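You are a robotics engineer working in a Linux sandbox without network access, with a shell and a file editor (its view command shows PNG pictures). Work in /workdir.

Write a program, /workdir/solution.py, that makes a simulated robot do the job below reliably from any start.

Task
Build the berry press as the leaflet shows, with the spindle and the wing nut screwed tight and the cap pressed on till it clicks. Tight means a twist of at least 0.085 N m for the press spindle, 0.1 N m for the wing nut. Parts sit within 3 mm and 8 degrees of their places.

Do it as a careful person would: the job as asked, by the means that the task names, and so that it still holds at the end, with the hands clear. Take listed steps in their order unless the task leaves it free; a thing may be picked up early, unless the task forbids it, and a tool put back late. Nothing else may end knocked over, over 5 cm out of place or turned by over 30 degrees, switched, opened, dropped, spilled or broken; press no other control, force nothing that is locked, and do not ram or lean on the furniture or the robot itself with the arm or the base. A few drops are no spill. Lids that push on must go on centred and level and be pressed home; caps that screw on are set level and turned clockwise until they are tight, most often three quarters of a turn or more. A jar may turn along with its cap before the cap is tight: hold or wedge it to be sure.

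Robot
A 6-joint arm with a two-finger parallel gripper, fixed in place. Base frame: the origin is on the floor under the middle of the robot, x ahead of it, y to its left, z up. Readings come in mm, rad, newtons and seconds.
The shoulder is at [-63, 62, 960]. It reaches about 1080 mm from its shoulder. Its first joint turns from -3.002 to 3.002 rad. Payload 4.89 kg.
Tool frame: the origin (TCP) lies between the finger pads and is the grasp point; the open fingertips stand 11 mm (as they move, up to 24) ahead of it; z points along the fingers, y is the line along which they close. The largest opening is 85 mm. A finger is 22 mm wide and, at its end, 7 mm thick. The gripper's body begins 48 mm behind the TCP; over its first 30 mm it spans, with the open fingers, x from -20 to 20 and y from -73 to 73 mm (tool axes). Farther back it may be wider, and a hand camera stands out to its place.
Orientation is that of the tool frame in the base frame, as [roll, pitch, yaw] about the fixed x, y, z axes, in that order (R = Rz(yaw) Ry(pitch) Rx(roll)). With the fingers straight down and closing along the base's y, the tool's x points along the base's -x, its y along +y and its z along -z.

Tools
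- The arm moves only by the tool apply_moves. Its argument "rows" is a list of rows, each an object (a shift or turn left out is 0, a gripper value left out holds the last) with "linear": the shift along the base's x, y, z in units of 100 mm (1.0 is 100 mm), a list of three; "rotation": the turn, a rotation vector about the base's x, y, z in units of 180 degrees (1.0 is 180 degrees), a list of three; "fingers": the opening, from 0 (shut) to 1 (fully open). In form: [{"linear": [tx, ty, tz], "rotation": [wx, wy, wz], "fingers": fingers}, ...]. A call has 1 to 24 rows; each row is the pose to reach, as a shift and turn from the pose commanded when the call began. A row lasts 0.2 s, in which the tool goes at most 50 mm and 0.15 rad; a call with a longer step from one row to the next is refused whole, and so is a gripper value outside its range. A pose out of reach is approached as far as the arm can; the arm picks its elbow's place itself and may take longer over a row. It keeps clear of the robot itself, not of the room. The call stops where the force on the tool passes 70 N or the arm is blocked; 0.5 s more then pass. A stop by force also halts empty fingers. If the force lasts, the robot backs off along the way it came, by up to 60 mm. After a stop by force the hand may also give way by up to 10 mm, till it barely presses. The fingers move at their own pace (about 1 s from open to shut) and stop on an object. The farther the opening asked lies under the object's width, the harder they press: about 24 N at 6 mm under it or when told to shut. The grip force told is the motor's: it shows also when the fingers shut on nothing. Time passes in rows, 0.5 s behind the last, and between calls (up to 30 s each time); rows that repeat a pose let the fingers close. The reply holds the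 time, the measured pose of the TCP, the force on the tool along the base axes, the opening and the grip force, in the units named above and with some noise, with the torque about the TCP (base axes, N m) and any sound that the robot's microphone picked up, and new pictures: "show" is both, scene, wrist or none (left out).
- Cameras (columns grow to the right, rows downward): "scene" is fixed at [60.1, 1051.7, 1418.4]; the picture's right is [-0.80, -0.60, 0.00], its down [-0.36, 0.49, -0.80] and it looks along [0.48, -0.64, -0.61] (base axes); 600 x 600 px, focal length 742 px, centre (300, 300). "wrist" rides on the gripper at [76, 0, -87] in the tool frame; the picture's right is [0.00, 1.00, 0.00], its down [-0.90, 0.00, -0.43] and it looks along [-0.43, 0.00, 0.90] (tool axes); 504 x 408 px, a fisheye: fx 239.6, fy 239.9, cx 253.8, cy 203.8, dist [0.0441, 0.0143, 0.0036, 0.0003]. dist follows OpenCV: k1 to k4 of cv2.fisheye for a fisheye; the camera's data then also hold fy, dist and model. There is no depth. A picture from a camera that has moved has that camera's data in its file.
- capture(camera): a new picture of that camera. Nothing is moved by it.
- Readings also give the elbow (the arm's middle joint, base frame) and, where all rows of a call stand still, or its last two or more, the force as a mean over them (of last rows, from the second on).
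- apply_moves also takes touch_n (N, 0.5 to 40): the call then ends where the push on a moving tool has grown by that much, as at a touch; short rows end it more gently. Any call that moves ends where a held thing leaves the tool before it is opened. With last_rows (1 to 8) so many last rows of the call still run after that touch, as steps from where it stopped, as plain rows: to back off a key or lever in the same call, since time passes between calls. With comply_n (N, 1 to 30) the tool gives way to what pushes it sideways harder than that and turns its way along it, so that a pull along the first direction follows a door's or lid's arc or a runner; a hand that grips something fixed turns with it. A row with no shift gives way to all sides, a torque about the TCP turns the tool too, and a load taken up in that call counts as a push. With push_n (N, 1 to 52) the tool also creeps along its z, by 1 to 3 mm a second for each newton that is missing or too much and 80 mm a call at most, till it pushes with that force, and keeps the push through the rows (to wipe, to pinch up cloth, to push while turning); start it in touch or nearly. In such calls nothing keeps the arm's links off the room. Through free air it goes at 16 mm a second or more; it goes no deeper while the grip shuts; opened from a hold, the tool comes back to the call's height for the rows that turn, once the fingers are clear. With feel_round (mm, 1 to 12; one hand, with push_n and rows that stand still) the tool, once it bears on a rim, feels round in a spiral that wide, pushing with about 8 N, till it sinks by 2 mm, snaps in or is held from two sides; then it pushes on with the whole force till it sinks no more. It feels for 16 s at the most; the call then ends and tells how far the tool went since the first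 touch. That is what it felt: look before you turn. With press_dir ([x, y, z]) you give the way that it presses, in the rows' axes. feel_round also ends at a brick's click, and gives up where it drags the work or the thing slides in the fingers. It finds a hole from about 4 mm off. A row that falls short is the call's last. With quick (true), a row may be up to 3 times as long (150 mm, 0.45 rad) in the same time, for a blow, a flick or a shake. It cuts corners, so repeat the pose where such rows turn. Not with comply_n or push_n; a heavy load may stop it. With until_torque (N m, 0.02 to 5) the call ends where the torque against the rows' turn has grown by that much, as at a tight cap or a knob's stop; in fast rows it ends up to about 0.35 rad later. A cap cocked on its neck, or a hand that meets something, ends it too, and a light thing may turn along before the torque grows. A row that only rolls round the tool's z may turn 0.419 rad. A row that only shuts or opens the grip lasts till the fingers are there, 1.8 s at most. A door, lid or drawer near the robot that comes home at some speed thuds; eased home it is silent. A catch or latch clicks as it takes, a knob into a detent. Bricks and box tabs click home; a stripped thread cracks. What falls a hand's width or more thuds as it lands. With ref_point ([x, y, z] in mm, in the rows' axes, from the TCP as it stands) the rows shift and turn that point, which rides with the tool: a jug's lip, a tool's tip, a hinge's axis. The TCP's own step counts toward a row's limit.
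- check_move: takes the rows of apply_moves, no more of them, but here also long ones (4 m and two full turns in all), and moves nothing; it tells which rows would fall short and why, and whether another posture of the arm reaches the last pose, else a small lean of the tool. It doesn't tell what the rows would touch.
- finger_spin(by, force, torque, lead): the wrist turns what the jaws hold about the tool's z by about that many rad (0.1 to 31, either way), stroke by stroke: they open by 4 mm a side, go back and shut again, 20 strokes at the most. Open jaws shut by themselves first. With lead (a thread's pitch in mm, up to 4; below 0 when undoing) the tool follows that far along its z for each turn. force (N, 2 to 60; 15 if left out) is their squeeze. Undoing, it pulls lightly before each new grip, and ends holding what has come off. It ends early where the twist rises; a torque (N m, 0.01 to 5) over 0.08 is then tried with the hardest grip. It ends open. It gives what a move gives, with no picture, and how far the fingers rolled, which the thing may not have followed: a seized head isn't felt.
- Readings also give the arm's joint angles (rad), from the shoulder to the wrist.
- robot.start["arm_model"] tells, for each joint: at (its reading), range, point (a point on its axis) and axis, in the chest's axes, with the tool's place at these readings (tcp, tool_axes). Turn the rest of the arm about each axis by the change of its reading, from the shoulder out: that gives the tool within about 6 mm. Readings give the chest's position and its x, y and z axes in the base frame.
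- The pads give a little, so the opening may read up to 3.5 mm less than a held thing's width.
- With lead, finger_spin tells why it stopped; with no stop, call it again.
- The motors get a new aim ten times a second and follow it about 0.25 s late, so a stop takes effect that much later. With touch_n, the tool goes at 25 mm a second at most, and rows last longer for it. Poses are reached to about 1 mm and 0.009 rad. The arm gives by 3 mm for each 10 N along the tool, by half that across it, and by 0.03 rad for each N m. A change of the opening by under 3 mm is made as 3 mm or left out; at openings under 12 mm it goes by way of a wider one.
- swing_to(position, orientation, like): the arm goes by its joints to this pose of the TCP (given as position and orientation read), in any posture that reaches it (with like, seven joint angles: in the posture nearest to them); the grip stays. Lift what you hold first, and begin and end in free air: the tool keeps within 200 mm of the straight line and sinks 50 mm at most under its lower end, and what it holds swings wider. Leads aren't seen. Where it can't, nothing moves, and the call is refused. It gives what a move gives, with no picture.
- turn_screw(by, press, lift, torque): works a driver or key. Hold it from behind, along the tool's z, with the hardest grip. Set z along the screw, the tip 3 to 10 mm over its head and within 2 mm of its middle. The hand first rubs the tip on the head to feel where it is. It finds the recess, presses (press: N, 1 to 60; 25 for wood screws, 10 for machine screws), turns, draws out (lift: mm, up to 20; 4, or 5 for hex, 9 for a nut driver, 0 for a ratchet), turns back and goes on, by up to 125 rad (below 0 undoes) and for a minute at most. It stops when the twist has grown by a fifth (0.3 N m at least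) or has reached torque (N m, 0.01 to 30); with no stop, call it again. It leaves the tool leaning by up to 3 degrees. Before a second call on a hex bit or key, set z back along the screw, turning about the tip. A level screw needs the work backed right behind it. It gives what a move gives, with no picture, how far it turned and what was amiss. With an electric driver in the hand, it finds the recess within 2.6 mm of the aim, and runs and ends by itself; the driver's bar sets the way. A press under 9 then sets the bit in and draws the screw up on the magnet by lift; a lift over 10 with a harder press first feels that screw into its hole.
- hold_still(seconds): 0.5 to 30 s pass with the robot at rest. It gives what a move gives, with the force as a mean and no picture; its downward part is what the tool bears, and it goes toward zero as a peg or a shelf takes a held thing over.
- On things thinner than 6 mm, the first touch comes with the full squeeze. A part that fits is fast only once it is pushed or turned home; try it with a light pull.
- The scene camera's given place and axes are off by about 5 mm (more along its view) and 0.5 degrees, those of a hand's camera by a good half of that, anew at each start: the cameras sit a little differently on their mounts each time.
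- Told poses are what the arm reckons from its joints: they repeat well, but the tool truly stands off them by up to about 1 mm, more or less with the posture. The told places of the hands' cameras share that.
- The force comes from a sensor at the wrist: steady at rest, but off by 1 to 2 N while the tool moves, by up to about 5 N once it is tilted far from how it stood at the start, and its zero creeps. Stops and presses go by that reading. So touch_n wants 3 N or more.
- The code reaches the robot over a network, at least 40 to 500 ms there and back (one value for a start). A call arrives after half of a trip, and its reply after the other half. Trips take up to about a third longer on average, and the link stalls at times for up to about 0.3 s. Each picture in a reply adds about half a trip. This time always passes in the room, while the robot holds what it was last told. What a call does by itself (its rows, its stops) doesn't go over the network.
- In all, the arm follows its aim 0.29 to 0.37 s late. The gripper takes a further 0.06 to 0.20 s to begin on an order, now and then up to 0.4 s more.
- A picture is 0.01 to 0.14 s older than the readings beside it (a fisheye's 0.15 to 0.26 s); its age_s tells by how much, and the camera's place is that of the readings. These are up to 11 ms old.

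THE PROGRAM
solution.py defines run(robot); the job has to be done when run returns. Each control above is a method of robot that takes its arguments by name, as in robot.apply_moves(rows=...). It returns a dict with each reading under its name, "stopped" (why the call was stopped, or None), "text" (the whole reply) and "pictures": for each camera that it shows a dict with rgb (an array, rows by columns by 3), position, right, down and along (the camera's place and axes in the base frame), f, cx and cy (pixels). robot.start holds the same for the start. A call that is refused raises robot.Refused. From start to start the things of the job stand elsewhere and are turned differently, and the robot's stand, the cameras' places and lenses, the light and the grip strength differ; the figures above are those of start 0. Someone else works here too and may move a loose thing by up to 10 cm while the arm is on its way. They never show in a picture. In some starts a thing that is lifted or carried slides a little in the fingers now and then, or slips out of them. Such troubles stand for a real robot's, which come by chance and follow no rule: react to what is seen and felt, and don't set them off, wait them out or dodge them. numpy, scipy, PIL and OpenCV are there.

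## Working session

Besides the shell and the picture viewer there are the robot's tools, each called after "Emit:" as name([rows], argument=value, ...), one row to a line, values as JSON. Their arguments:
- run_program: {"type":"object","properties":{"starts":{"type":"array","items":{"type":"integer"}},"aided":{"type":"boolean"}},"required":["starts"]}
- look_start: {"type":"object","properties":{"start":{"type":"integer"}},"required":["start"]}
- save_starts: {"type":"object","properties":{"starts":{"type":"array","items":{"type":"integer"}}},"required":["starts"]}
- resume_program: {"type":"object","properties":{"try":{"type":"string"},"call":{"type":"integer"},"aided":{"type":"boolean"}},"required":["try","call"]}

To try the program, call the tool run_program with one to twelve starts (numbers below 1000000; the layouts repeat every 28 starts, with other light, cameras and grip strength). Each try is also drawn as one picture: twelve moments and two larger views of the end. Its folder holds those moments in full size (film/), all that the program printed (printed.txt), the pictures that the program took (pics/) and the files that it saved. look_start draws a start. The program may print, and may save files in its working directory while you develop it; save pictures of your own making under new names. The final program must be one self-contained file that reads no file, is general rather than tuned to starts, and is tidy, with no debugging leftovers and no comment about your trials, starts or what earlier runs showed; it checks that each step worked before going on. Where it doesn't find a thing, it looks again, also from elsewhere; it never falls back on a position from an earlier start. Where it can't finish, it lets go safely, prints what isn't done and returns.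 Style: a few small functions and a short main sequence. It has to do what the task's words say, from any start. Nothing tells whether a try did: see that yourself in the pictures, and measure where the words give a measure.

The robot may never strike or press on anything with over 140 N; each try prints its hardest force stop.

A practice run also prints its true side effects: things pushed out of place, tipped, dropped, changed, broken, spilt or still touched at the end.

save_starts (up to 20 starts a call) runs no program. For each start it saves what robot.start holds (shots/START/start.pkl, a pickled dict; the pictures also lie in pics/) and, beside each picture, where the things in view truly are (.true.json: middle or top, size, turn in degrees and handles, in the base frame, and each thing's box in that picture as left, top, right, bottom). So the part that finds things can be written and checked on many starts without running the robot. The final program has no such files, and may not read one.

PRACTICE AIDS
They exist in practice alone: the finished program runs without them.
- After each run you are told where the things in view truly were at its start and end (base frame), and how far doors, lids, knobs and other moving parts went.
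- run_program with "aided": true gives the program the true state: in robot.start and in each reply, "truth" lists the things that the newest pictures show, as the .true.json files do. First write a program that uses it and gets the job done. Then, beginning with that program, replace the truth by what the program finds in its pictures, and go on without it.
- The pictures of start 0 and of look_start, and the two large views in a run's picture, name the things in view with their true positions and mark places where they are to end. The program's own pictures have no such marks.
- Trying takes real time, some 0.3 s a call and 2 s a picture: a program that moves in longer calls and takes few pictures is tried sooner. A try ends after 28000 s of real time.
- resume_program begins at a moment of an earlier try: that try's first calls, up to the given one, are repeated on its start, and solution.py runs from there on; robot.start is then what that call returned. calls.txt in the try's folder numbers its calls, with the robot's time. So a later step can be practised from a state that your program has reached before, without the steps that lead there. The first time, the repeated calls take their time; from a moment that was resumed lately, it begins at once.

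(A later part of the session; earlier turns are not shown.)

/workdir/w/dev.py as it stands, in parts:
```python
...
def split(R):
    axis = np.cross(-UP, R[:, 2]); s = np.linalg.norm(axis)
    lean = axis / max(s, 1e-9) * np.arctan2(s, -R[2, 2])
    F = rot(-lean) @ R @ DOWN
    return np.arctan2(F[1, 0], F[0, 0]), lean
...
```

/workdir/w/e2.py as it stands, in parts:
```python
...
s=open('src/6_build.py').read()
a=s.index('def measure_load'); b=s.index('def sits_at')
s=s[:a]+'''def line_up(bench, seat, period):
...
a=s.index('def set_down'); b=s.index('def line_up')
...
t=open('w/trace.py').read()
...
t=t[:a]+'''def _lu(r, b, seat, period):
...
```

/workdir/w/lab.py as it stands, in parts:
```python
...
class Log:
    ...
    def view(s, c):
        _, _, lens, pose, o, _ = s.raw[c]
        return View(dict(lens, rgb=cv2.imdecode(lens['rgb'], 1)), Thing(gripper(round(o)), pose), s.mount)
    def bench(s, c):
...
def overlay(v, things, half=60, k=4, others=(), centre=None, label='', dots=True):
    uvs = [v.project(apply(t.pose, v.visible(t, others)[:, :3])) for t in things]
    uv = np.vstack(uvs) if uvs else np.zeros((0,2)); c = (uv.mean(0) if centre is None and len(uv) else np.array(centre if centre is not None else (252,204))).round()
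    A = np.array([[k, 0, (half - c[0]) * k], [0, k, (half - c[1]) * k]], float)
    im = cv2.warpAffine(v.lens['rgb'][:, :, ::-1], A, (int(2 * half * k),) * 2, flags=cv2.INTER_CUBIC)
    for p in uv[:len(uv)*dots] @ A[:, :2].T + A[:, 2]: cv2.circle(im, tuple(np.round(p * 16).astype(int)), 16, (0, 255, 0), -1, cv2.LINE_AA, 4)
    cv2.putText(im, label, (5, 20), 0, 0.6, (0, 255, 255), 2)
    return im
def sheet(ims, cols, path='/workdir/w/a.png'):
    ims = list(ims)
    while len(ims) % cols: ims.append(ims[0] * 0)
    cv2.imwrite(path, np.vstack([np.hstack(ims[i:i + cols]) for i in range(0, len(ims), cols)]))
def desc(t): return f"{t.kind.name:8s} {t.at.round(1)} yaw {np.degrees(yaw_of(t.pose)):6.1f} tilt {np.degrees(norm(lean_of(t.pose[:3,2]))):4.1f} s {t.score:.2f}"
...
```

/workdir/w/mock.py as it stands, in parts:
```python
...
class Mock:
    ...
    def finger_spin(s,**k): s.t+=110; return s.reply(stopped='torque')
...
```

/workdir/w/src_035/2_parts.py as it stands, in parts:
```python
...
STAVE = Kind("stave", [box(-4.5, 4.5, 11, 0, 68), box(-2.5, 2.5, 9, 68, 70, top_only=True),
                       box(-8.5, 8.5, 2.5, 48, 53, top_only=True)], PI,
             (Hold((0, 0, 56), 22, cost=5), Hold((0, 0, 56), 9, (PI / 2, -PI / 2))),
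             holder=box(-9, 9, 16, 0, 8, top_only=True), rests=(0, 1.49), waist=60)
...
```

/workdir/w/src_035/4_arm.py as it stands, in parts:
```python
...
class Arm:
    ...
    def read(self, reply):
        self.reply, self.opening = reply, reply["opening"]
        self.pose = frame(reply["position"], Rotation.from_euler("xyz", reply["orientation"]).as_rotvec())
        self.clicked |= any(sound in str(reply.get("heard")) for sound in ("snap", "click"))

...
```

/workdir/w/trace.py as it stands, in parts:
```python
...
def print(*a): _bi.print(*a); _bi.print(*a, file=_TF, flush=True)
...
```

Emit:
run_program(starts=[182,183,184,185,186,187,188,189,190,191,192,207])

```text
start 182: the program ran to its end; ended at 1118 s after 511 calls; force stops 0; side effects: none; picture: runs/035_start182/film.png
truly, at the start (base frame, mm): iron press pan middle [439.0, 578.0, 769.0], turned 43.0 degrees; oak stave middle [325.0, 900.0, 785.0], turned 0.0 degrees; oak stave middle [325.0, 855.0, 785.0], turned 0.0 degrees; oak stave middle [325.0, 810.0, 785.0], turned 0.0 degrees; oak stave middle [325.0, 765.0, 785.0], turned 0.0 degrees; oak stave middle [325.0, 720.0, 785.0], turned 0.0 degrees; oak stave middle [385.0, 900.0, 785.0], turned 0.0 degrees; oak stave middle [385.0, 855.0, 785.0], turned 0.0 degrees; oak stave middle [385.0, 810.0, 785.0], turned 0.0 degrees; oak stave middle [385.0, 765.0, 785.0], turned 0.0 degrees; oak stave middle [385.0, 720.0, 785.0], turned 0.0 degrees; steel hoop middle [495.0, 810.0, 757.0], turned -90.0 degrees; pressing plate middle [505.0, 310.0, 783.0], turned -90.0 degrees; pressing block middle [400.0, 405.0, 757.0], turned -90.0 degrees; pressing block middle [296.0, 385.0, 757.0], turned 37.0 degrees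; thrust washer middle [498.0, 138.0, 744.0], turned -102.0 degrees
truly, at the end (base frame, mm): iron press pan middle [438.0, 578.0, 769.0], turned 42.0 degrees; oak stave middle [411.0, 629.0, 809.0], turned 24.0 degrees; oak stave middle [422.0, 538.0, 809.0], turned -12.0 degrees; oak stave middle [441.0, 633.0, 809.0], turned -12.0 degrees; oak stave middle [395.0, 552.0, 809.0], turned 132.0 degrees; oak stave middle [480.0, 591.0, 809.0], turned 96.0 degrees; oak stave middle [467.0, 618.0, 809.0], turned -48.0 degrees; oak stave middle [383.0, 579.0, 809.0], turned -84.0 degrees; oak stave middle [473.0, 561.0, 809.0], turned 60.0 degrees; oak stave middle [389.0, 609.0, 809.0], turned 60.0 degrees; oak stave middle [452.0, 541.0, 809.0], turned 24.0 degrees; steel hoop middle [431.0, 585.0, 835.0], turned 42.0 degrees; pressing plate middle [432.0, 586.0, 817.0], turned -70.0 degrees; pressing block middle [431.0, 585.0, 857.0], turned -137.0 degrees; pressing block middle [432.0, 586.0, 871.0], turned 131.0 degrees; thrust washer middle [432.0, 586.0, 882.0], turned -94.0 degrees
Trying again: the washer slipped out of the fingers.
The press is built.

start 183: the program ran to its end; ended at 1288 s after 570 calls; force stops 0; side effects: none; picture: runs/035_start183/film.png
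truly, at the start (base frame, mm): iron press pan middle [541.0, 476.0, 769.0], turned 0.0 degrees; oak stave middle [425.0, 800.0, 785.0], turned 0.0 degrees; oak stave middle [425.0, 755.0, 785.0], turned 0.0 degrees; oak stave middle [425.0, 710.0, 785.0], turned 0.0 degrees; oak stave middle [425.0, 665.0, 785.0], turned 0.0 degrees; oak stave middle [425.0, 620.0, 785.0], turned 0.0 degrees; oak stave middle [485.0, 800.0, 785.0], turned 0.0 degrees; oak stave middle [485.0, 755.0, 785.0], turned 0.0 degrees; oak stave middle [485.0, 710.0, 785.0], turned 0.0 degrees; oak stave middle [485.0, 665.0, 785.0], turned 0.0 degrees; oak stave middle [485.0, 620.0, 785.0], turned 0.0 degrees; steel hoop middle [595.0, 710.0, 757.0], turned -90.0 degrees; pressing plate middle [530.0, 54.0, 773.0], turned 50.0 degrees; pressing block middle [500.0, 305.0, 757.0], turned -90.0 degrees; pressing block middle [399.0, 384.0, 757.0], turned 51.0 degrees; thrust washer middle [377.0, 244.0, 753.0], turned 135.0 degrees
truly, at the end (base frame, mm): iron press pan middle [541.0, 476.0, 769.0], turned 0.0 degrees; oak stave middle [581.0, 456.0, 809.0], turned 53.0 degrees; oak stave middle [503.0, 514.0, 809.0], turned 54.0 degrees; oak stave middle [556.0, 439.0, 809.0], turned 18.0 degrees; oak stave middle [527.0, 532.0, 809.0], turned 17.0 degrees; oak stave middle [526.0, 440.0, 809.0], turned -18.0 degrees; oak stave middle [590.0, 485.0, 809.0], turned -91.0 degrees; oak stave middle [557.0, 532.0, 809.0], turned -18.0 degrees; oak stave middle [502.0, 458.0, 809.0], turned -54.0 degrees; oak stave middle [581.0, 514.0, 809.0], turned -54.0 degrees; oak stave middle [493.0, 486.0, 809.0], turned 90.0 degrees; steel hoop middle [542.0, 485.0, 835.0], turned 0.0 degrees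; pressing plate middle [541.0, 486.0, 817.0], turned 75.0 degrees; pressing block middle [542.0, 486.0, 857.0], turned 179.0 degrees; pressing block middle [542.0, 486.0, 871.0], turned 89.0 degrees; thrust washer middle [542.0, 486.0, 882.0], turned 170.0 degrees
Trying again: the stave slipped out of the fingers.
Trying again: the stave has moved.
The press is built.

start 184: the program ran to its end; ended at 1150 s after 524 calls; force stops 0; side effects: none; picture: runs/035_start184/film.png
truly, at the start (base frame, mm): iron press pan middle [485.0, 465.0, 769.0], turned -89.0 degrees; oak stave middle [459.0, 754.0, 785.0], turned 0.0 degrees; oak stave middle [459.0, 709.0, 785.0], turned 0.0 degrees; oak stave middle [459.0, 664.0, 785.0], turned 0.0 degrees; oak stave middle [459.0, 619.0, 785.0], turned 0.0 degrees; oak stave middle [459.0, 574.0, 785.0], turned 0.0 degrees; oak stave middle [519.0, 754.0, 785.0], turned 0.0 degrees; oak stave middle [519.0, 709.0, 785.0], turned 0.0 degrees; oak stave middle [519.0, 664.0, 785.0], turned 0.0 degrees; oak stave middle [519.0, 619.0, 785.0], turned 0.0 degrees; oak stave middle [519.0, 574.0, 785.0], turned 0.0 degrees; steel hoop middle [629.0, 664.0, 757.0], turned -90.0 degrees; pressing plate middle [639.0, 164.0, 783.0], turned -90.0 degrees; pressing block middle [534.0, 259.0, 757.0], turned -90.0 degrees; pressing block middle [464.0, 259.0, 757.0], turned -90.0 degrees; thrust washer middle [637.0, 56.0, 754.0], turned -171.0 degrees
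truly, at the end (base frame, mm): iron press pan middle [485.0, 465.0, 769.0], turned -89.0 degrees; oak stave middle [542.0, 451.0, 809.0], turned 73.0 degrees; oak stave middle [466.0, 504.0, 809.0], turned 37.0 degrees; oak stave middle [524.0, 427.0, 809.0], turned 36.0 degrees; oak stave middle [494.0, 514.0, 809.0], turned 1.0 degrees; oak stave middle [468.0, 426.0, 809.0], turned -35.0 degrees; oak stave middle [496.0, 417.0, 809.0], turned 0.0 degrees; oak stave middle [523.0, 506.0, 809.0], turned -35.0 degrees; oak stave middle [450.0, 451.0, 809.0], turned 109.0 degrees; oak stave middle [541.0, 481.0, 809.0], turned 109.0 degrees; oak stave middle [449.0, 480.0, 809.0], turned 73.0 degrees; steel hoop middle [496.0, 467.0, 835.0], turned 91.0 degrees; pressing plate middle [495.0, 466.0, 817.0], turned -59.0 degrees; pressing block middle [496.0, 465.0, 857.0], turned -89.0 degrees; pressing block middle [495.0, 466.0, 871.0], turned -179.0 degrees; thrust washer middle [495.0, 465.0, 882.0], turned -125.0 degrees
Trying again: the hoop has moved.
Trying again: the block slipped out of the fingers.
Trying again: the block slipped out of the fingers.
The press is built.

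start 185: the program ran to its end; ended at 1154 s after 480 calls; force stops 0; side effects: none; picture: runs/035_start185/film.png
truly, at the start (base frame, mm): iron press pan middle [639.0, 417.0, 769.0], turned -96.0 degrees; oak stave middle [475.0, 750.0, 785.0], turned 0.0 degrees; oak stave middle [475.0, 705.0, 785.0], turned 0.0 degrees; oak stave middle [475.0, 660.0, 785.0], turned 0.0 degrees; oak stave middle [475.0, 615.0, 785.0], turned 0.0 degrees; oak stave middle [475.0, 570.0, 785.0], turned 0.0 degrees; oak stave middle [535.0, 750.0, 785.0], turned 0.0 degrees; oak stave middle [535.0, 705.0, 785.0], turned 0.0 degrees; oak stave middle [535.0, 660.0, 785.0], turned 0.0 degrees; oak stave middle [535.0, 615.0, 785.0], turned 0.0 degrees; oak stave middle [535.0, 570.0, 785.0], turned 0.0 degrees; steel hoop middle [645.0, 660.0, 757.0], turned -90.0 degrees; pressing plate middle [655.0, 160.0, 783.0], turned -90.0 degrees; pressing block middle [550.0, 255.0, 757.0], turned -90.0 degrees; pressing block middle [480.0, 255.0, 757.0], turned -90.0 degrees; thrust washer middle [464.0, 119.0, 754.0], turned -139.0 degrees
truly, at the end (base frame, mm): iron press pan middle [639.0, 417.0, 769.0], turned -96.0 degrees; oak stave middle [693.0, 396.0, 809.0], turned 66.0 degrees; oak stave middle [625.0, 459.0, 809.0], turned 30.0 degrees; oak stave middle [673.0, 375.0, 809.0], turned 30.0 degrees; oak stave middle [605.0, 437.0, 809.0], turned 66.0 degrees; oak stave middle [616.0, 381.0, 809.0], turned -42.0 degrees; oak stave middle [644.0, 368.0, 809.0], turned -6.0 degrees; oak stave middle [681.0, 452.0, 809.0], turned -42.0 degrees; oak stave middle [602.0, 407.0, 809.0], turned 102.0 degrees; oak stave middle [696.0, 426.0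, 809.0], turned 102.0 degrees; oak stave middle [654.0, 465.0, 809.0], turned -6.0 degrees; steel hoop middle [649.0, 417.0, 835.0], turned 84.0 degrees; pressing plate middle [649.0, 416.0, 817.0], turned -66.0 degrees; pressing block middle [649.0, 416.0, 857.0], turned -96.0 degrees; pressing block middle [649.0, 416.0, 871.0], turned 174.0 degrees; thrust washer middle [649.0, 416.0, 882.0], turned -112.0 degrees
The press is built.

start 186: the program ran to its end; ended at 1275 s after 487 calls; force stops 0; side effects: none; picture: runs/035_start186/film.png
truly, at the start (base frame, mm): iron press pan middle [424.0, 551.0, 769.0], turned 76.0 degrees; oak stave middle [425.0, 850.0, 785.0], turned 0.0 degrees; oak stave middle [425.0, 805.0, 785.0], turned 0.0 degrees; oak stave middle [425.0, 760.0, 785.0], turned 0.0 degrees; oak stave middle [425.0, 715.0, 785.0], turned 0.0 degrees; oak stave middle [425.0, 670.0, 785.0], turned 0.0 degrees; oak stave middle [485.0, 850.0, 785.0], turned 0.0 degrees; oak stave middle [485.0, 805.0, 785.0], turned 0.0 degrees; oak stave middle [485.0, 760.0, 785.0], turned 0.0 degrees; oak stave middle [485.0, 715.0, 785.0], turned 0.0 degrees; oak stave middle [485.0, 670.0, 785.0], turned 0.0 degrees; steel hoop middle [595.0, 760.0, 757.0], turned -90.0 degrees; pressing plate middle [605.0, 260.0, 783.0], turned -90.0 degrees; pressing block middle [500.0, 355.0, 757.0], turned -90.0 degrees; pressing block middle [395.0, 367.0, 757.0], turned 152.0 degrees; thrust washer middle [500.0, 265.0, 754.0], turned -90.0 degrees
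truly, at the end (base frame, mm): iron press pan middle [424.0, 551.0, 769.0], turned 76.0 degrees; oak stave middle [374.0, 579.0, 809.0], turned -122.0 degrees; oak stave middle [432.0, 508.0, 809.0], turned 22.0 degrees; oak stave middle [396.0, 599.0, 809.0], turned 22.0 degrees; oak stave middle [402.0, 507.0, 809.0], turned -14.0 degrees; oak stave middle [452.0, 585.0, 809.0], turned 130.0 degrees; oak stave middle [426.0, 600.0, 809.0], turned -14.0 degrees; oak stave middle [378.0, 522.0, 809.0], turned -50.0 degrees; oak stave middle [463.0, 556.0, 809.0], turned 94.0 degrees; oak stave middle [366.0, 550.0, 809.0], turned 94.0 degrees; oak stave middle [456.0, 528.0, 809.0], turned 58.0 degrees; steel hoop middle [416.0, 554.0, 835.0], turned 76.0 degrees; pressing plate middle [415.0, 553.0, 817.0], turned -44.0 degrees; pressing block middle [415.0, 553.0, 857.0], turned -104.0 degrees; pressing block middle [414.0, 553.0, 871.0], turned 166.0 degrees; thrust washer middle [415.0, 553.0, 882.0], turned -59.0 degrees
The press is built.

start 187: the program ran to its end; ended at 1186 s after 530 calls; force stops 0; side effects: none; picture: runs/035_start187/film.png
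truly, at the start (base frame, mm): iron press pan middle [489.0, 573.0, 769.0], turned 137.0 degrees; oak stave middle [399.0, 902.0, 785.0], turned 2.0 degrees; oak stave middle [400.0, 857.0, 785.0], turned 2.0 degrees; oak stave middle [402.0, 812.0, 785.0], turned 2.0 degrees; oak stave middle [403.0, 767.0, 785.0], turned 2.0 degrees; oak stave middle [405.0, 722.0, 785.0], turned 2.0 degrees; oak stave middle [459.0, 904.0, 785.0], turned 2.0 degrees; oak stave middle [460.0, 859.0, 785.0], turned 2.0 degrees; oak stave middle [462.0, 814.0, 785.0], turned 2.0 degrees; oak stave middle [463.0, 769.0, 785.0], turned 2.0 degrees; oak stave middle [465.0, 724.0, 785.0], turned 2.0 degrees; steel hoop middle [572.0, 818.0, 757.0], turned -88.0 degrees; pressing plate middle [598.0, 318.0, 783.0], turned -88.0 degrees; pressing block middle [490.0, 410.0, 757.0], turned -88.0 degrees; pressing block middle [395.0, 378.0, 757.0], turned 56.0 degrees; thrust washer middle [467.0, 200.0, 752.0], turned -6.0 degrees
truly, at the end (base frame, mm): iron press pan middle [489.0, 573.0, 769.0], turned 137.0 degrees; oak stave middle [440.0, 541.0, 809.0], turned -61.0 degrees; oak stave middle [531.0, 559.0, 809.0], turned -97.0 degrees; oak stave middle [434.0, 571.0, 809.0], turned 83.0 degrees; oak stave middle [519.0, 533.0, 809.0], turned 47.0 degrees; oak stave middle [473.0, 613.0, 809.0], turned 11.0 degrees; oak stave middle [447.0, 598.0, 809.0], turned -133.0 degrees; oak stave middle [492.0, 518.0, 809.0], turned 11.0 degrees; oak stave middle [503.0, 610.0, 809.0], turned 155.0 degrees; oak stave middle [463.0, 521.0, 809.0], turned -25.0 degrees; oak stave middle [525.0, 589.0, 809.0], turned 119.0 degrees; steel hoop middle [482.0, 565.0, 835.0], turned -43.0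 degrees; pressing plate middle [483.0, 565.0, 817.0], turned -70.0 degrees; pressing block middle [483.0, 565.0, 857.0], turned 137.0 degrees; pressing block middle [482.0, 565.0, 871.0], turned 47.0 degrees; thrust washer middle [483.0, 565.0, 882.0], turned 128.0 degrees
Trying again: the stave has moved.
Trying again: the block slipped out of the fingers.
The press is built.

start 188: the program ran to its end; ended at 1305 s after 522 calls; force stops 0; side effects: none; picture: runs/035_start188/film.png
truly, at the start (base frame, mm): iron press pan middle [324.0, 529.0, 769.0], turned 53.0 degrees; oak stave middle [325.0, 850.0, 785.0], turned 0.0 degrees; oak stave middle [325.0, 805.0, 785.0], turned 0.0 degrees; oak stave middle [325.0, 760.0, 785.0], turned 0.0 degrees; oak stave middle [325.0, 715.0, 785.0], turned 0.0 degrees; oak stave middle [325.0, 670.0, 785.0], turned 0.0 degrees; oak stave middle [385.0, 850.0, 785.0], turned 0.0 degrees; oak stave middle [385.0, 805.0, 785.0], turned 0.0 degrees; oak stave middle [385.0, 760.0, 785.0], turned 0.0 degrees; oak stave middle [385.0, 715.0, 785.0], turned 0.0 degrees; oak stave middle [385.0, 670.0, 785.0], turned 0.0 degrees; steel hoop middle [495.0, 760.0, 757.0], turned -90.0 degrees; pressing plate middle [505.0, 260.0, 783.0], turned -90.0 degrees; pressing block middle [400.0, 355.0, 757.0], turned -90.0 degrees; pressing block middle [330.0, 355.0, 757.0], turned -90.0 degrees; thrust washer middle [400.0, 265.0, 754.0], turned -90.0 degrees
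truly, at the end (base frame, mm): iron press pan middle [324.0, 529.0, 769.0], turned 53.0 degrees; oak stave middle [289.0, 575.0, 809.0], turned 34.0 degrees; oak stave middle [316.0, 486.0, 809.0], turned -1.0 degrees; oak stave middle [318.0, 583.0, 809.0], turned -1.0 degrees; oak stave middle [287.0, 496.0, 809.0], turned -37.0 degrees; oak stave middle [363.0, 549.0, 809.0], turned 107.0 degrees; oak stave middle [346.0, 573.0, 809.0], turned -37.0 degrees; oak stave middle [270.0, 520.0, 809.0], turned 107.0 degrees; oak stave middle [363.0, 519.0, 809.0], turned 71.0 degrees; oak stave middle [270.0, 550.0, 809.0], turned 71.0 degrees; oak stave middle [344.0, 494.0, 809.0], turned 35.0 degrees; steel hoop middle [316.0, 534.0, 835.0], turned 53.0 degrees; pressing plate middle [316.0, 535.0, 817.0], turned -67.0 degrees; pressing block middle [317.0, 535.0, 857.0], turned -128.0 degrees; pressing block middle [317.0, 535.0, 871.0], turned 143.0 degrees; thrust washer middle [317.0, 535.0, 882.0], turned -52.0 degrees
Trying again: the block has moved.
The press is built.

start 189: the program ran to its end; ended at 1270 s after 486 calls; force stops 0; side effects: none; picture: runs/035_start189/film.png
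truly, at the start (base frame, mm): iron press pan middle [519.0, 565.0, 769.0], turned -84.0 degrees; oak stave middle [375.0, 850.0, 785.0], turned 0.0 degrees; oak stave middle [375.0, 805.0, 785.0], turned 0.0 degrees; oak stave middle [375.0, 760.0, 785.0], turned 0.0 degrees; oak stave middle [375.0, 715.0, 785.0], turned 0.0 degrees; oak stave middle [375.0, 670.0, 785.0], turned 0.0 degrees; oak stave middle [435.0, 850.0, 785.0], turned 0.0 degrees; oak stave middle [435.0, 805.0, 785.0], turned 0.0 degrees; oak stave middle [435.0, 760.0, 785.0], turned 0.0 degrees; oak stave middle [435.0, 715.0, 785.0], turned 0.0 degrees; oak stave middle [435.0, 670.0, 785.0], turned 0.0 degrees; steel hoop middle [545.0, 760.0, 757.0], turned -90.0 degrees; pressing plate middle [555.0, 260.0, 783.0], turned -90.0 degrees; pressing block middle [450.0, 355.0, 757.0], turned -90.0 degrees; pressing block middle [351.0, 338.0, 757.0], turned -155.0 degrees; thrust washer middle [558.0, 143.0, 750.0], turned -48.0 degrees
truly, at the end (base frame, mm): iron press pan middle [519.0, 565.0, 769.0], turned -84.0 degrees; oak stave middle [577.0, 556.0, 809.0], turned -102.0 degrees; oak stave middle [496.0, 602.0, 809.0], turned 42.0 degrees; oak stave middle [562.0, 530.0, 809.0], turned 42.0 degrees; oak stave middle [524.0, 614.0, 809.0], turned 6.0 degrees; oak stave middle [505.0, 524.0, 809.0], turned -30.0 degrees; oak stave middle [534.0, 518.0, 809.0], turned 6.0 degrees; oak stave middle [554.0, 608.0, 809.0], turned -30.0 degrees; oak stave middle [485.0, 546.0, 809.0], turned 114.0 degrees; oak stave middle [574.0, 586.0, 809.0], turned 114.0 degrees; oak stave middle [482.0, 575.0, 809.0], turned 78.0 degrees; steel hoop middle [530.0, 566.0, 835.0], turned 96.0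 degrees; pressing plate middle [529.0, 566.0, 817.0], turned -53.0 degrees; pressing block middle [530.0, 566.0, 857.0], turned -84.0 degrees; pressing block middle [529.0, 566.0, 871.0], turned -174.0 degrees; thrust washer middle [530.0, 566.0, 882.0], turned -74.0 degrees
The press is built.

start 190: the program ran to its end; ended at 1368 s after 564 calls; force stops 0; side effects: none; picture: runs/035_start190/film.png
truly, at the start (base frame, mm): iron press pan middle [362.0, 542.0, 769.0], turned 13.0 degrees; oak stave middle [325.0, 850.0, 785.0], turned 0.0 degrees; oak stave middle [325.0, 805.0, 785.0], turned 0.0 degrees; oak stave middle [325.0, 760.0, 785.0], turned 0.0 degrees; oak stave middle [325.0, 715.0, 785.0], turned 0.0 degrees; oak stave middle [325.0, 670.0, 785.0], turned 0.0 degrees; oak stave middle [385.0, 850.0, 785.0], turned 0.0 degrees; oak stave middle [385.0, 805.0, 785.0], turned 0.0 degrees; oak stave middle [385.0, 760.0, 785.0], turned 0.0 degrees; oak stave middle [385.0, 715.0, 785.0], turned 0.0 degrees; oak stave middle [385.0, 670.0, 785.0], turned 0.0 degrees; steel hoop middle [495.0, 760.0, 757.0], turned -90.0 degrees; pressing plate middle [505.0, 260.0, 783.0], turned -90.0 degrees; pressing block middle [400.0, 355.0, 757.0], turned -90.0 degrees; pressing block middle [300.0, 369.0, 757.0], turned 1.0 degrees; thrust washer middle [425.0, 95.0, 744.0], turned -87.0 degrees
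truly, at the end (base frame, mm): iron press pan middle [363.0, 542.0, 769.0], turned 13.0 degrees; oak stave middle [365.0, 600.0, 809.0], turned -5.0 degrees; oak stave middle [329.0, 515.0, 809.0], turned 139.0 degrees; oak stave middle [392.0, 589.0, 809.0], turned 139.0 degrees; oak stave middle [313.0, 541.0, 809.0], turned 103.0 degrees; oak stave middle [405.0, 532.0, 809.0], turned 67.0 degrees; oak stave middle [408.0, 563.0, 809.0], turned -77.0 degrees; oak stave middle [316.0, 570.0, 809.0], turned 67.0 degrees; oak stave middle [385.0, 510.0, 809.0], turned 31.0 degrees; oak stave middle [335.0, 593.0, 809.0], turned 31.0 degrees; oak stave middle [356.0, 503.0, 809.0], turned -5.0 degrees; steel hoop middle [361.0, 551.0, 835.0], turned 13.0 degrees; pressing plate middle [360.0, 552.0, 817.0], turned -68.0 degrees; pressing block middle [361.0, 552.0, 857.0], turned -167.0 degrees; pressing block middle [361.0, 552.0, 871.0], turned 103.0 degrees; thrust washer middle [360.0, 551.0, 882.0], turned -43.0 degrees
Trying again: the wing nut slipped out of the fingers.
The press is built.

start 191: the program ran to its end; ended at 1123 s after 498 calls; force stops 0; side effects: none; picture: runs/035_start191/film.png
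truly, at the start (base frame, mm): iron press pan middle [381.0, 435.0, 769.0], turned -141.0 degrees; oak stave middle [375.0, 750.0, 785.0], turned 0.0 degrees; oak stave middle [375.0, 705.0, 785.0], turned 0.0 degrees; oak stave middle [375.0, 660.0, 785.0], turned 0.0 degrees; oak stave middle [375.0, 615.0, 785.0], turned 0.0 degrees; oak stave middle [375.0, 570.0, 785.0], turned 0.0 degrees; oak stave middle [435.0, 750.0, 785.0], turned 0.0 degrees; oak stave middle [435.0, 705.0, 785.0], turned 0.0 degrees; oak stave middle [435.0, 660.0, 785.0], turned 0.0 degrees; oak stave middle [435.0, 615.0, 785.0], turned 0.0 degrees; oak stave middle [435.0, 570.0, 785.0], turned 0.0 degrees; steel hoop middle [545.0, 660.0, 757.0], turned -90.0 degrees; pressing plate middle [509.0, 10.0, 778.0], turned 60.0 degrees; pressing block middle [450.0, 255.0, 757.0], turned -90.0 degrees; pressing block middle [380.0, 255.0, 757.0], turned -90.0 degrees; thrust washer middle [422.0, -19.0, 744.0], turned 177.0 degrees
truly, at the end (base frame, mm): iron press pan middle [381.0, 435.0, 769.0], turned -142.0 degrees; oak stave middle [404.0, 381.0, 809.0], turned 20.0 degrees; oak stave middle [401.0, 474.0, 809.0], turned -16.0 degrees; oak stave middle [374.0, 380.0, 809.0], turned -16.0 degrees; oak stave middle [425.0, 457.0, 809.0], turned -52.0 degrees; oak stave middle [339.0, 424.0, 809.0], turned 93.0 degrees; oak stave middle [349.0, 397.0, 809.0], turned -51.0 degrees; oak stave middle [436.0, 429.0, 809.0], turned 92.0 degrees; oak stave middle [347.0, 453.0, 809.0], turned 56.0 degrees; oak stave middle [428.0, 400.0, 809.0], turned 57.0 degrees; oak stave middle [370.0, 472.0, 809.0], turned 20.0 degrees; steel hoop middle [388.0, 428.0, 835.0], turned -142.0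 degrees; pressing plate middle [387.0, 427.0, 817.0], turned 113.0 degrees; pressing block middle [388.0, 427.0, 857.0], turned -142.0 degrees; pressing block middle [387.0, 426.0, 871.0], turned 129.0 degrees; thrust washer middle [387.0, 427.0, 882.0], turned -129.0 degrees
The press is built.

start 192: the program ran to its end; ended at 1258 s after 554 calls; force stops 0; side effects: none; picture: runs/035_start192/film.png
truly, at the start (base frame, mm): iron press pan middle [472.0, 541.0, 769.0], turned -173.0 degrees; oak stave middle [375.0, 850.0, 785.0], turned 0.0 degrees; oak stave middle [375.0, 805.0, 785.0], turned 0.0 degrees; oak stave middle [375.0, 760.0, 785.0], turned 0.0 degrees; oak stave middle [375.0, 715.0, 785.0], turned 0.0 degrees; oak stave middle [375.0, 670.0, 785.0], turned 0.0 degrees; oak stave middle [435.0, 850.0, 785.0], turned 0.0 degrees; oak stave middle [435.0, 805.0, 785.0], turned 0.0 degrees; oak stave middle [435.0, 760.0, 785.0], turned 0.0 degrees; oak stave middle [435.0, 715.0, 785.0], turned 0.0 degrees; oak stave middle [435.0, 670.0, 785.0], turned 0.0 degrees; steel hoop middle [545.0, 760.0, 757.0], turned -90.0 degrees; pressing plate middle [555.0, 260.0, 783.0], turned -90.0 degrees; pressing block middle [450.0, 355.0, 757.0], turned -90.0 degrees; pressing block middle [380.0, 355.0, 757.0], turned -90.0 degrees; thrust washer middle [369.0, 235.0, 754.0], turned 102.0 degrees
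truly, at the end (base frame, mm): iron press pan middle [472.0, 541.0, 769.0], turned -173.0 degrees; oak stave middle [463.0, 484.0, 809.0], turned -11.0 degrees; oak stave middle [509.0, 565.0, 809.0], turned -48.0 degrees; oak stave middle [438.0, 499.0, 809.0], turned -47.0 degrees; oak stave middle [522.0, 537.0, 809.0], turned 97.0 degrees; oak stave middle [431.0, 555.0, 809.0], turned 61.0 degrees; oak stave middle [425.0, 526.0, 809.0], turned -84.0 degrees; oak stave middle [516.0, 508.0, 809.0], turned 61.0 degrees; oak stave middle [453.0, 575.0, 809.0], turned 25.0 degrees; oak stave middle [494.0, 487.0, 809.0], turned 24.0 degrees; oak stave middle [484.0, 579.0, 809.0], turned -12.0 degrees; steel hoop middle [474.0, 532.0, 835.0], turned 6.0 degrees; pressing plate middle [473.0, 531.0, 817.0], turned -60.0 degrees; pressing block middle [474.0, 531.0, 857.0], turned -173.0 degrees; pressing block middle [474.0, 531.0, 871.0], turned -83.0 degrees; thrust washer middle [473.0, 531.0, 882.0], turned 122.0 degrees
Trying again: the wing nut has moved.
The press is built.

start 207: the program ran to its end; ended at 1162 s after 480 calls; force stops 0; side effects: none; picture: runs/035_start207/film.png
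truly, at the start (base frame, mm): iron press pan middle [555.0, 520.0, 769.0], turned -90.0 degrees; oak stave middle [425.0, 850.0, 785.0], turned 0.0 degrees; oak stave middle [425.0, 805.0, 785.0], turned 0.0 degrees; oak stave middle [425.0, 760.0, 785.0], turned 0.0 degrees; oak stave middle [425.0, 715.0, 785.0], turned 0.0 degrees; oak stave middle [425.0, 670.0, 785.0], turned 0.0 degrees; oak stave middle [485.0, 850.0, 785.0], turned 0.0 degrees; oak stave middle [485.0, 805.0, 785.0], turned 0.0 degrees; oak stave middle [485.0, 760.0, 785.0], turned 0.0 degrees; oak stave middle [485.0, 715.0, 785.0], turned 0.0 degrees; oak stave middle [485.0, 670.0, 785.0], turned 0.0 degrees; steel hoop middle [595.0, 760.0, 757.0], turned -90.0 degrees; pressing plate middle [605.0, 260.0, 783.0], turned -90.0 degrees; pressing block middle [500.0, 355.0, 757.0], turned -90.0 degrees; pressing block middle [430.0, 355.0, 757.0], turned -90.0 degrees; thrust washer middle [423.0, 147.0, 753.0], turned -76.0 degrees
truly, at the end (base frame, mm): iron press pan middle [555.0, 520.0, 769.0], turned -90.0 degrees; oak stave middle [611.0, 505.0, 809.0], turned -108.0 degrees; oak stave middle [536.0, 559.0, 809.0], turned 36.0 degrees; oak stave middle [594.0, 481.0, 809.0], turned 36.0 degrees; oak stave middle [564.0, 568.0, 809.0], turned 0.0 degrees; oak stave middle [536.0, 481.0, 809.0], turned -36.0 degrees; oak stave middle [564.0, 471.0, 809.0], turned 0.0 degrees; oak stave middle [593.0, 559.0, 809.0], turned -36.0 degrees; oak stave middle [519.0, 505.0, 809.0], turned 108.0 degrees; oak stave middle [611.0, 535.0, 809.0], turned 108.0 degrees; oak stave middle [519.0, 535.0, 809.0], turned 72.0 degrees; steel hoop middle [564.0, 519.0, 835.0], turned 90.0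 degrees; pressing plate middle [565.0, 519.0, 817.0], turned -60.0 degrees; pressing block middle [565.0, 520.0, 857.0], turned -90.0 degrees; pressing block middle [565.0, 520.0, 871.0], turned -180.0 degrees; thrust washer middle [565.0, 520.0, 882.0], turned 44.0 degrees
The press is built.
```

```bash
cd /workdir; cat w/rep.py; python3 w/rep.py 035 | cut -c1-200 | head -70; ls runs/035_start182/film | tail -5
```

```text
import re,sys,glob
for f in sorted(glob.glob(f'/workdir/runs/{sys.argv[1]}_*/trace.txt')):
    T=open(f).read().split('\n'); print('==',f.split('/')[-2],[l for l in T if l.startswith(('The press','Stopped','Trace'))], T[-2][:9])
    for l in T:
        n=lambda p: [float(x) for x in re.search(p,l).group(1).split()]
        odd=l.startswith('Trying') or 'False' in l or "'feel_round': 6" in l or 'thud' in l or 'crack' in l
        if ' SITS ' in l: odd|=float(l.split()[-1])<0.22 or max(map(abs,n(r' d\[(.*?)\]')))>1.9 or max(map(abs,n(r' r\[(.*?)\]')))>4
        if ' stayed ' in l: odd|=float(l.split()[-1])<0.2 or max(map(abs,n(r' d\[(.*?)\]')))>1.9
        if ' load ' in l: odd|=max(map(abs,n(r' d\[(.*?)\]')))>2.2
        if ' measure ' in l: odd|=float(re.search(r' s (\S+)',l).group(1))<0.25
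        if ' grip w' in l and 'plate' not in prev: odd|=min(float(x) for x in re.findall(r'gap (\S+)',l))<0.5
        if ' feel ' in l: odd|=float(l.split('feel')[1].split()[0])>60
        if odd: print('  ',(prev.split(']')[1].split('[')[0][8:] if ' grip w' in l else ''),re.sub(r'\s+',' ',l)[:int(sys.argv[2]) if len(sys.argv)>2 else 125])
        prev=l
== 035_start182 ['The press is built.'] [1118.4 c
    Trying again: the washer slipped out of the fingers.
== 035_start183 ['The press is built.'] [1288.1 c
    [ 154.1 c64] call apply_moves {} stopped: stopped in row 21: the held thing left the tool; the commanded pose is now the meas
    Trying again: the stave slipped out of the fingers.
    [ 164.8 c70] measure False stave [426.8 799. 756.1] yaw 90.2 tilt 9.2 s 0.13 d[-1.3 -0.8 6.2] r[-5.1 -7.3 0.6] [0.17, 0.08]
    [ 189.8 c82] measure False stave [328.8 647.9 772.1] yaw -176.4 tilt 89.3 s 0.20 d[ 8.3 -4.2 72.2] r[179.6 -6.1 0.4] [0.14, 0
    [ 195.7 c86] measure False stave [339.5 828.3 736.7] yaw 168.4 tilt 87.8 s 0.12 d[ -3.2 -10.4 2.9] r[ -1.5 0.2 -26.4] [0.12, 
    [ 201.0 c90] measure True stave [377.9 763. 760.6] yaw -178.1 tilt 89.2 s 0.22 d[ 2.3 -14. -3.2] r[ 2.7 -0.3 6.2] [0.24, 0.19
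    [ 520.2 c248] measure True stave [377.7 762.9 757.9] yaw -178.9 tilt 90.2 s 0.21 d[ 0. -2.8 -0.1] r[ 1. -0.2 -0.5] [0.19, 0.2
    [ 524.5 c250] stayed stave False d[ 3.8 -0.1 1.6] r[-0. -0.1 0. ] s 0.16
    Trying again: the stave has moved.
    [ 533.0 c256] measure False stave [377.5 762.3 758.4] yaw -178.5 tilt 90.7 s 0.20 d[ 0.2 0.6 -0.6] r[ 0.5 -0.1 0.4] [0.19, 0.
    [ 556.3 c268] measure False stave [335.3 627.4 726.8] yaw -178.2 tilt 91.0 s 0.19 d[ 1.8 35.5 62. ] r[-178.6 13.1 0. ] [0.13,
    [ 561.5 c272] measure False stave [372.6 609.6 740.9] yaw -112.3 tilt 90.4 s 0.30 d[ 15.6 -30.6 -3.3] r[-1. 0.5 95.9] [0.17, 
    [ 567.0 c276] measure False stave [377.5 696.5 760. ] yaw -179.7 tilt 90.6 s 0.17 d[ 0.4 -16.7 0.5] r[-2. -0.2 1.7] [0.15, 0.
== 035_start184 ['The press is built.'] [1149.4 c
    [ 476.7 c237] stayed hoop False d[-2.7 -2.4 0. ] r[ 0. 0. -0.4] s -0.01
    Trying again: the hoop has moved.
    [ 487.6 c243] measure False hoop [633.2 670.2 750. ] yaw 91.8 tilt 0.0 s -0.02 d[ 5. -4.1 0.4] r[0. 0. 2.4] [-0.03, -0.0]
    Trying again: the block slipped out of the fingers.
    Trying again: the block slipped out of the fingers.
== 035_start185 ['The press is built.'] [1153.9 c
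== 035_start186 ['The press is built.'] [1274.0 c
== 035_start187 ['The press is built.'] [1186.0 c
    [ 314.1 c144] stayed stave False d[ 4.8 -0. 0. ] r[0. 0. 0.1] s 0.34
    Trying again: the stave has moved.
    Trying again: the block slipped out of the fingers.
== 035_start188 ['The press is built.'] [1304.5 c
    [ 859.5 c307] stayed block False d[ 1.8 -0.3 0. ] r[ 0. 0. -0.] s 0.01
    Trying again: the block has moved.
    [ 870.1 c313] measure False block [404.1 360.8 754.5] yaw 90.1 tilt 3.8 s 0.02 d[ 6. -4.2 4.6] r[-3.6 -1.1 0.1] [-0.01, 0.05]
== 035_start189 ['The press is built.'] [1269.0 c
== 035_start190 ['The press is built.'] [1367.7 c
    Trying again: the wing nut slipped out of the fingers.
    [1028.0 c394] measure False wing nut [323.2 197.6 746.3] yaw 179.6 tilt 2.8 s -0.06 d[ 2.2 -3.7 -3.8] r[-1.6 2.3 -0.6] [-0.06
== 035_start191 ['The press is built.'] [1122.3 c
    [ 728.9 c287] feel 108.4 touch [0.6 0.4] F [0.1, 0.8, -0.3] o 28.8
    [ 733.4 c289] feel 70.2 touch [-0.4 -0.1] F [0.9, 1.6, -0.5] o 28.8
== 035_start192 ['The press is built.'] [1258.0 c
    [ 458.2 c216] measure True stave [375.9 670. 750. ] yaw 88.4 tilt 0.0 s 0.21 d[0.4 0.4 0.1] r[ 0. 0. -1.6] [0.26, 0.22]
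    [ 971.9 c396] measure False wing nut [460.8 191.7 814. ] yaw 1.6 tilt 115.2 s 0.02 d[-16. 2.3 32.3] r[179.1 -0.4 0.8] [0.01, 
    [ 999.8 c414] stayed wing nut False d[-4.7 4.6 0. ] r[ 0. 0. -0.3] s -0.03
    Trying again: the wing nut has moved.
    [1007.6 c420] measure False wing nut [511.3 196.4 750.2] yaw 0.3 tilt 1.3 s -0.03 d[3.6 2.2 0.1] r[-0.3 1.3 0.5] [-0.03, -0.0
== 035_start207 ['The press is built.'] [1161.9 c
07_423s.png
08_532s.png
09_819s.png
10_959s.png
11_1118s.png
```

```bash
cd /workdir/w && cat > ends.py <<'E'
# sheet of each try's last wrist pictures of the finished press (cap check views)
import sys,glob,cv2,numpy as np
ims=[]
for d in sorted(glob.glob(f'/workdir/runs/{sys.argv[1]}_*')):
    p=sorted(glob.glob(d+'/pics/*wrist*.png'),key=lambda s:int(s.split('/')[-1].split('_')[0]))[-1]
    im=cv2.imread(p)[30:270,112:392]; im=cv2.resize(im,None,fx=1.4,fy=1.4,interpolation=cv2.INTER_CUBIC)
    cv2.putText(im,d.split('start')[-1],(5,22),0,0.7,(0,255,255),2); ims.append(im)
while len(ims)%4: ims.append(ims[0]*0)
cv2.imwrite('/workdir/w/a.png',np.vstack([np.hstack(ims[i:i+4]) for i in range(0,len(ims),4)]))
E
python3 ends.py 035; for f in ../runs/035_*/trace.txt; do echo $(echo $f | cut -d/ -f3) spin=$(grep -c "finger_spin.*torque" $f) $(grep "finger_spin" $f | tail -1 | grep -o "stopped: [^;]*" | cut -c1-70) snap=$(grep -c "heard: snap" $f); done
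```

```text
035_start182 spin=3 stopped: the twist at the wrist rose to the torque asked for heard: No snap=1
035_start183 spin=3 stopped: the twist at the wrist rose to the torque asked for heard: No snap=1
035_start184 spin=3 stopped: the twist at the wrist rose to the torque asked for heard: No snap=1
035_start185 spin=3 stopped: the twist at the wrist rose to the torque asked for heard: No snap=1
035_start186 spin=3 stopped: the twist at the wrist rose to the torque asked for heard: No snap=1
035_start187 spin=3 stopped: the twist at the wrist rose to the torque asked for heard: No snap=1
035_start188 spin=3 stopped: the twist at the wrist rose to the torque asked for heard: No snap=1
035_start189 spin=3 stopped: the twist at the wrist rose to the torque asked for heard: No snap=1
035_start190 spin=3 stopped: the twist at the wrist rose to the torque asked for heard: No snap=1
035_start191 spin=3 stopped: the twist at the wrist rose to the torque asked for heard: No snap=1
035_start192 spin=3 stopped: the twist at the wrist rose to the torque asked for heard: No snap=1
035_start207 spin=3 stopped: the twist at the wrist rose to the torque asked for heard: No snap=1
```

View /workdir/w/a.png

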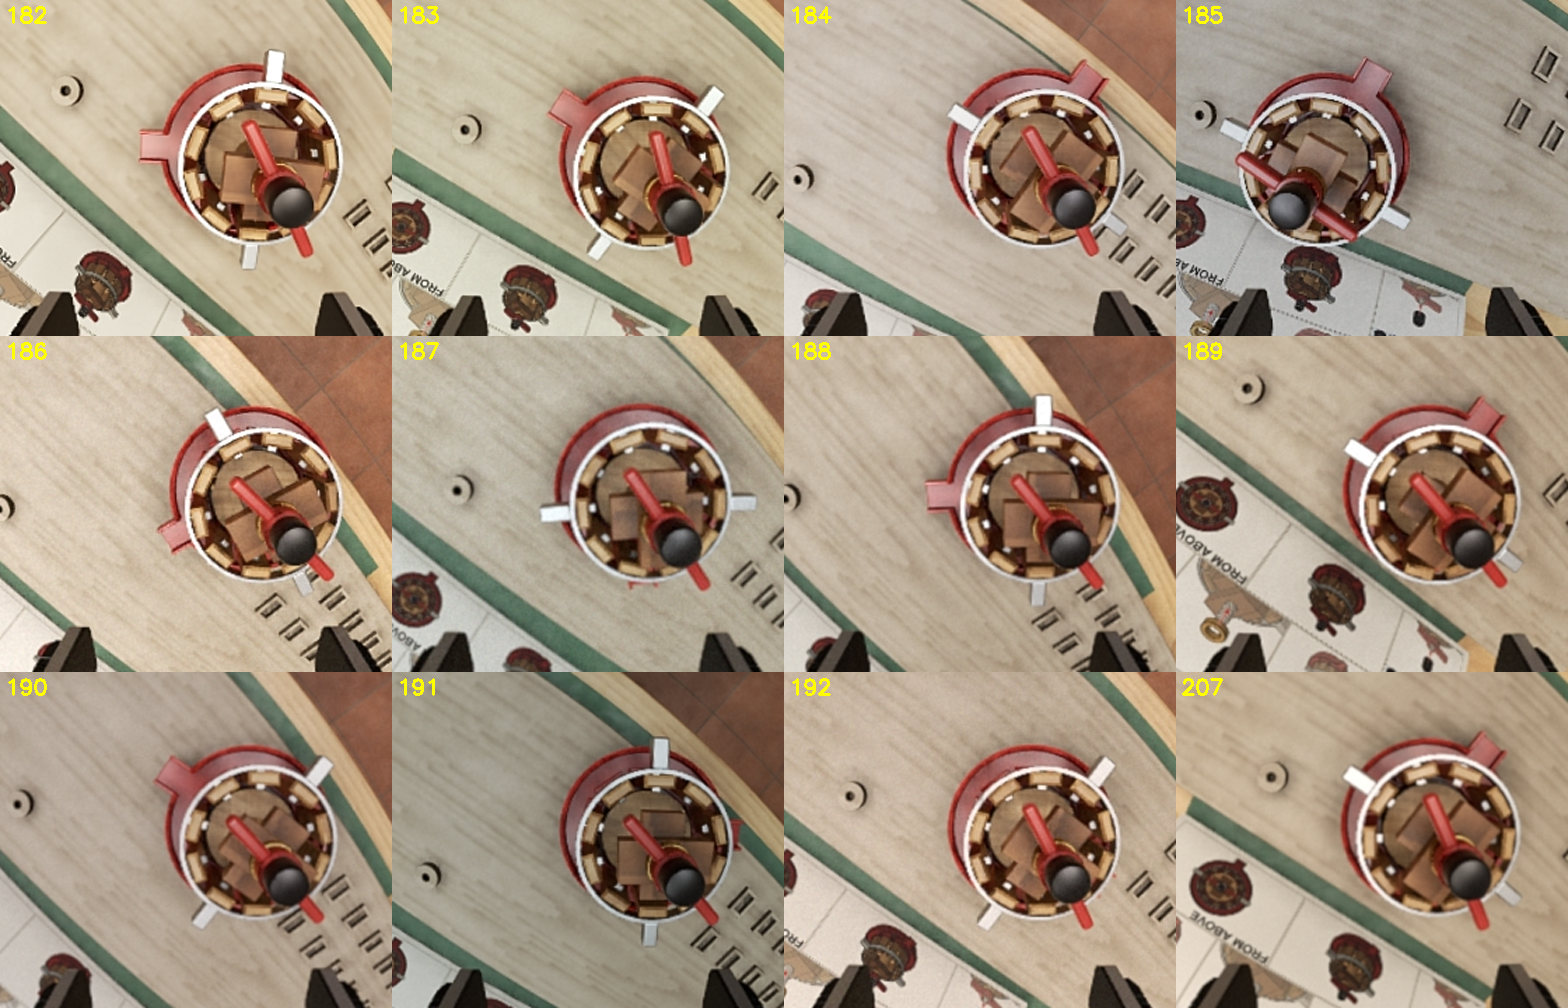

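```bash
cd /workdir/w && awk '/c(24[5-9]|2[5-9][0-9]|30[0-9]|31[0-5])\]/' ../runs/035_start183/trace.txt | cut -c1-150 | sed -n 1,32p; cat > t74.py <<'E'
exec(open('/workdir/w/lab.py').read())
L=Log('035_start183'); ims=[]
b=L.bench(250); s=[t for t in b.loose if t.kind is STAVE][0]; print(desc(s))
for c in (88,90,246,248):
    v=L.view(c); ims.append(overlay(v,[s],half=65,k=3.5,label=str(c),dots=False))
for c in (88,90,246,248):
    v=L.view(c); ims.append(overlay(v,[s],half=65,k=3.5,label=str(c)))
sheet(ims,4)
E
python3 t74.py
```

```text
[ 520.2 c248] measure True stave [377.7 762.9 757.9] yaw -178.9 tilt 90.2 s 0.21 d[ 0.  -2.8 -0.1] r[ 1.  -0.2 -0.5] [0.19, 0.23]
[ 520.2 c248]   grip w 9 yaw 90 lean 40 gap 0.8 | yaw -0 lean 50 gap 10.0 | cost 22 27220 42
[ 520.2 c248]   grip w 70.0 yaw -0 lean 0 gap 7.2 | yaw 120 lean 0 gap 10.0 | cost 0 1 4
[ 524.5 c250]   stayed stave False d[ 3.8 -0.1  1.6] r[-0.  -0.1  0. ] s 0.16
[ 533.0 c256] measure False stave [377.5 762.3 758.4] yaw -178.5 tilt 90.7 s 0.20 d[ 0.2  0.6 -0.6] r[ 0.5 -0.1  0.4] [0.19, 0.2]
[ 556.3 c268] measure False stave [335.3 627.4 726.8] yaw -178.2 tilt 91.0 s 0.19 d[ 1.8 35.5 62. ] r[-178.6   13.1    0. ] [0.13, 0.25]
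[ 561.5 c272] measure False stave [372.6 609.6 740.9] yaw -112.3 tilt 90.4 s 0.30 d[ 15.6 -30.6  -3.3] r[-1.   0.5 95.9] [0.17, 0.41]
[ 567.0 c276] measure False stave [377.5 696.5 760. ] yaw -179.7 tilt 90.6 s 0.17 d[  0.4 -16.7   0.5] r[-2.  -0.2  1.7] [0.15, 0.19]
[ 616.4 c302] measure True stave [530.4 583.9 749.9] yaw 75.5 tilt 0.0 s 0.30 d[-0.2  0.1  0.1] r[0.  0.  0.4] [0.43, 0.54]
[ 616.4 c302]   grip w 9 yaw -14 lean 11 gap 4.7 | yaw 54 lean 11 gap 4.6 | cost 12 1 14
[ 621.3 c304]   stayed stave True d[-0.2 -0.3  0. ] r[0.  0.  0.4] s 0.50
[ 624.3 c305]   feel -0.5  [ 0.4 -0.1] F [0.6, 1.1, -0.7] o 23.6
[ 632.8 c309]   stayed pan True d[ 0.4 -0.1  0. ] r[ 0.   0.  -0.2] s 0.40
[ 640.4 c311]   feel 2.9 touch [0.5 0.3] F [0.1, 0.2, 0.5] o 9.2
stave    [377.7 762.9 757.9] yaw -178.9 tilt 90.2 s 1.00
```

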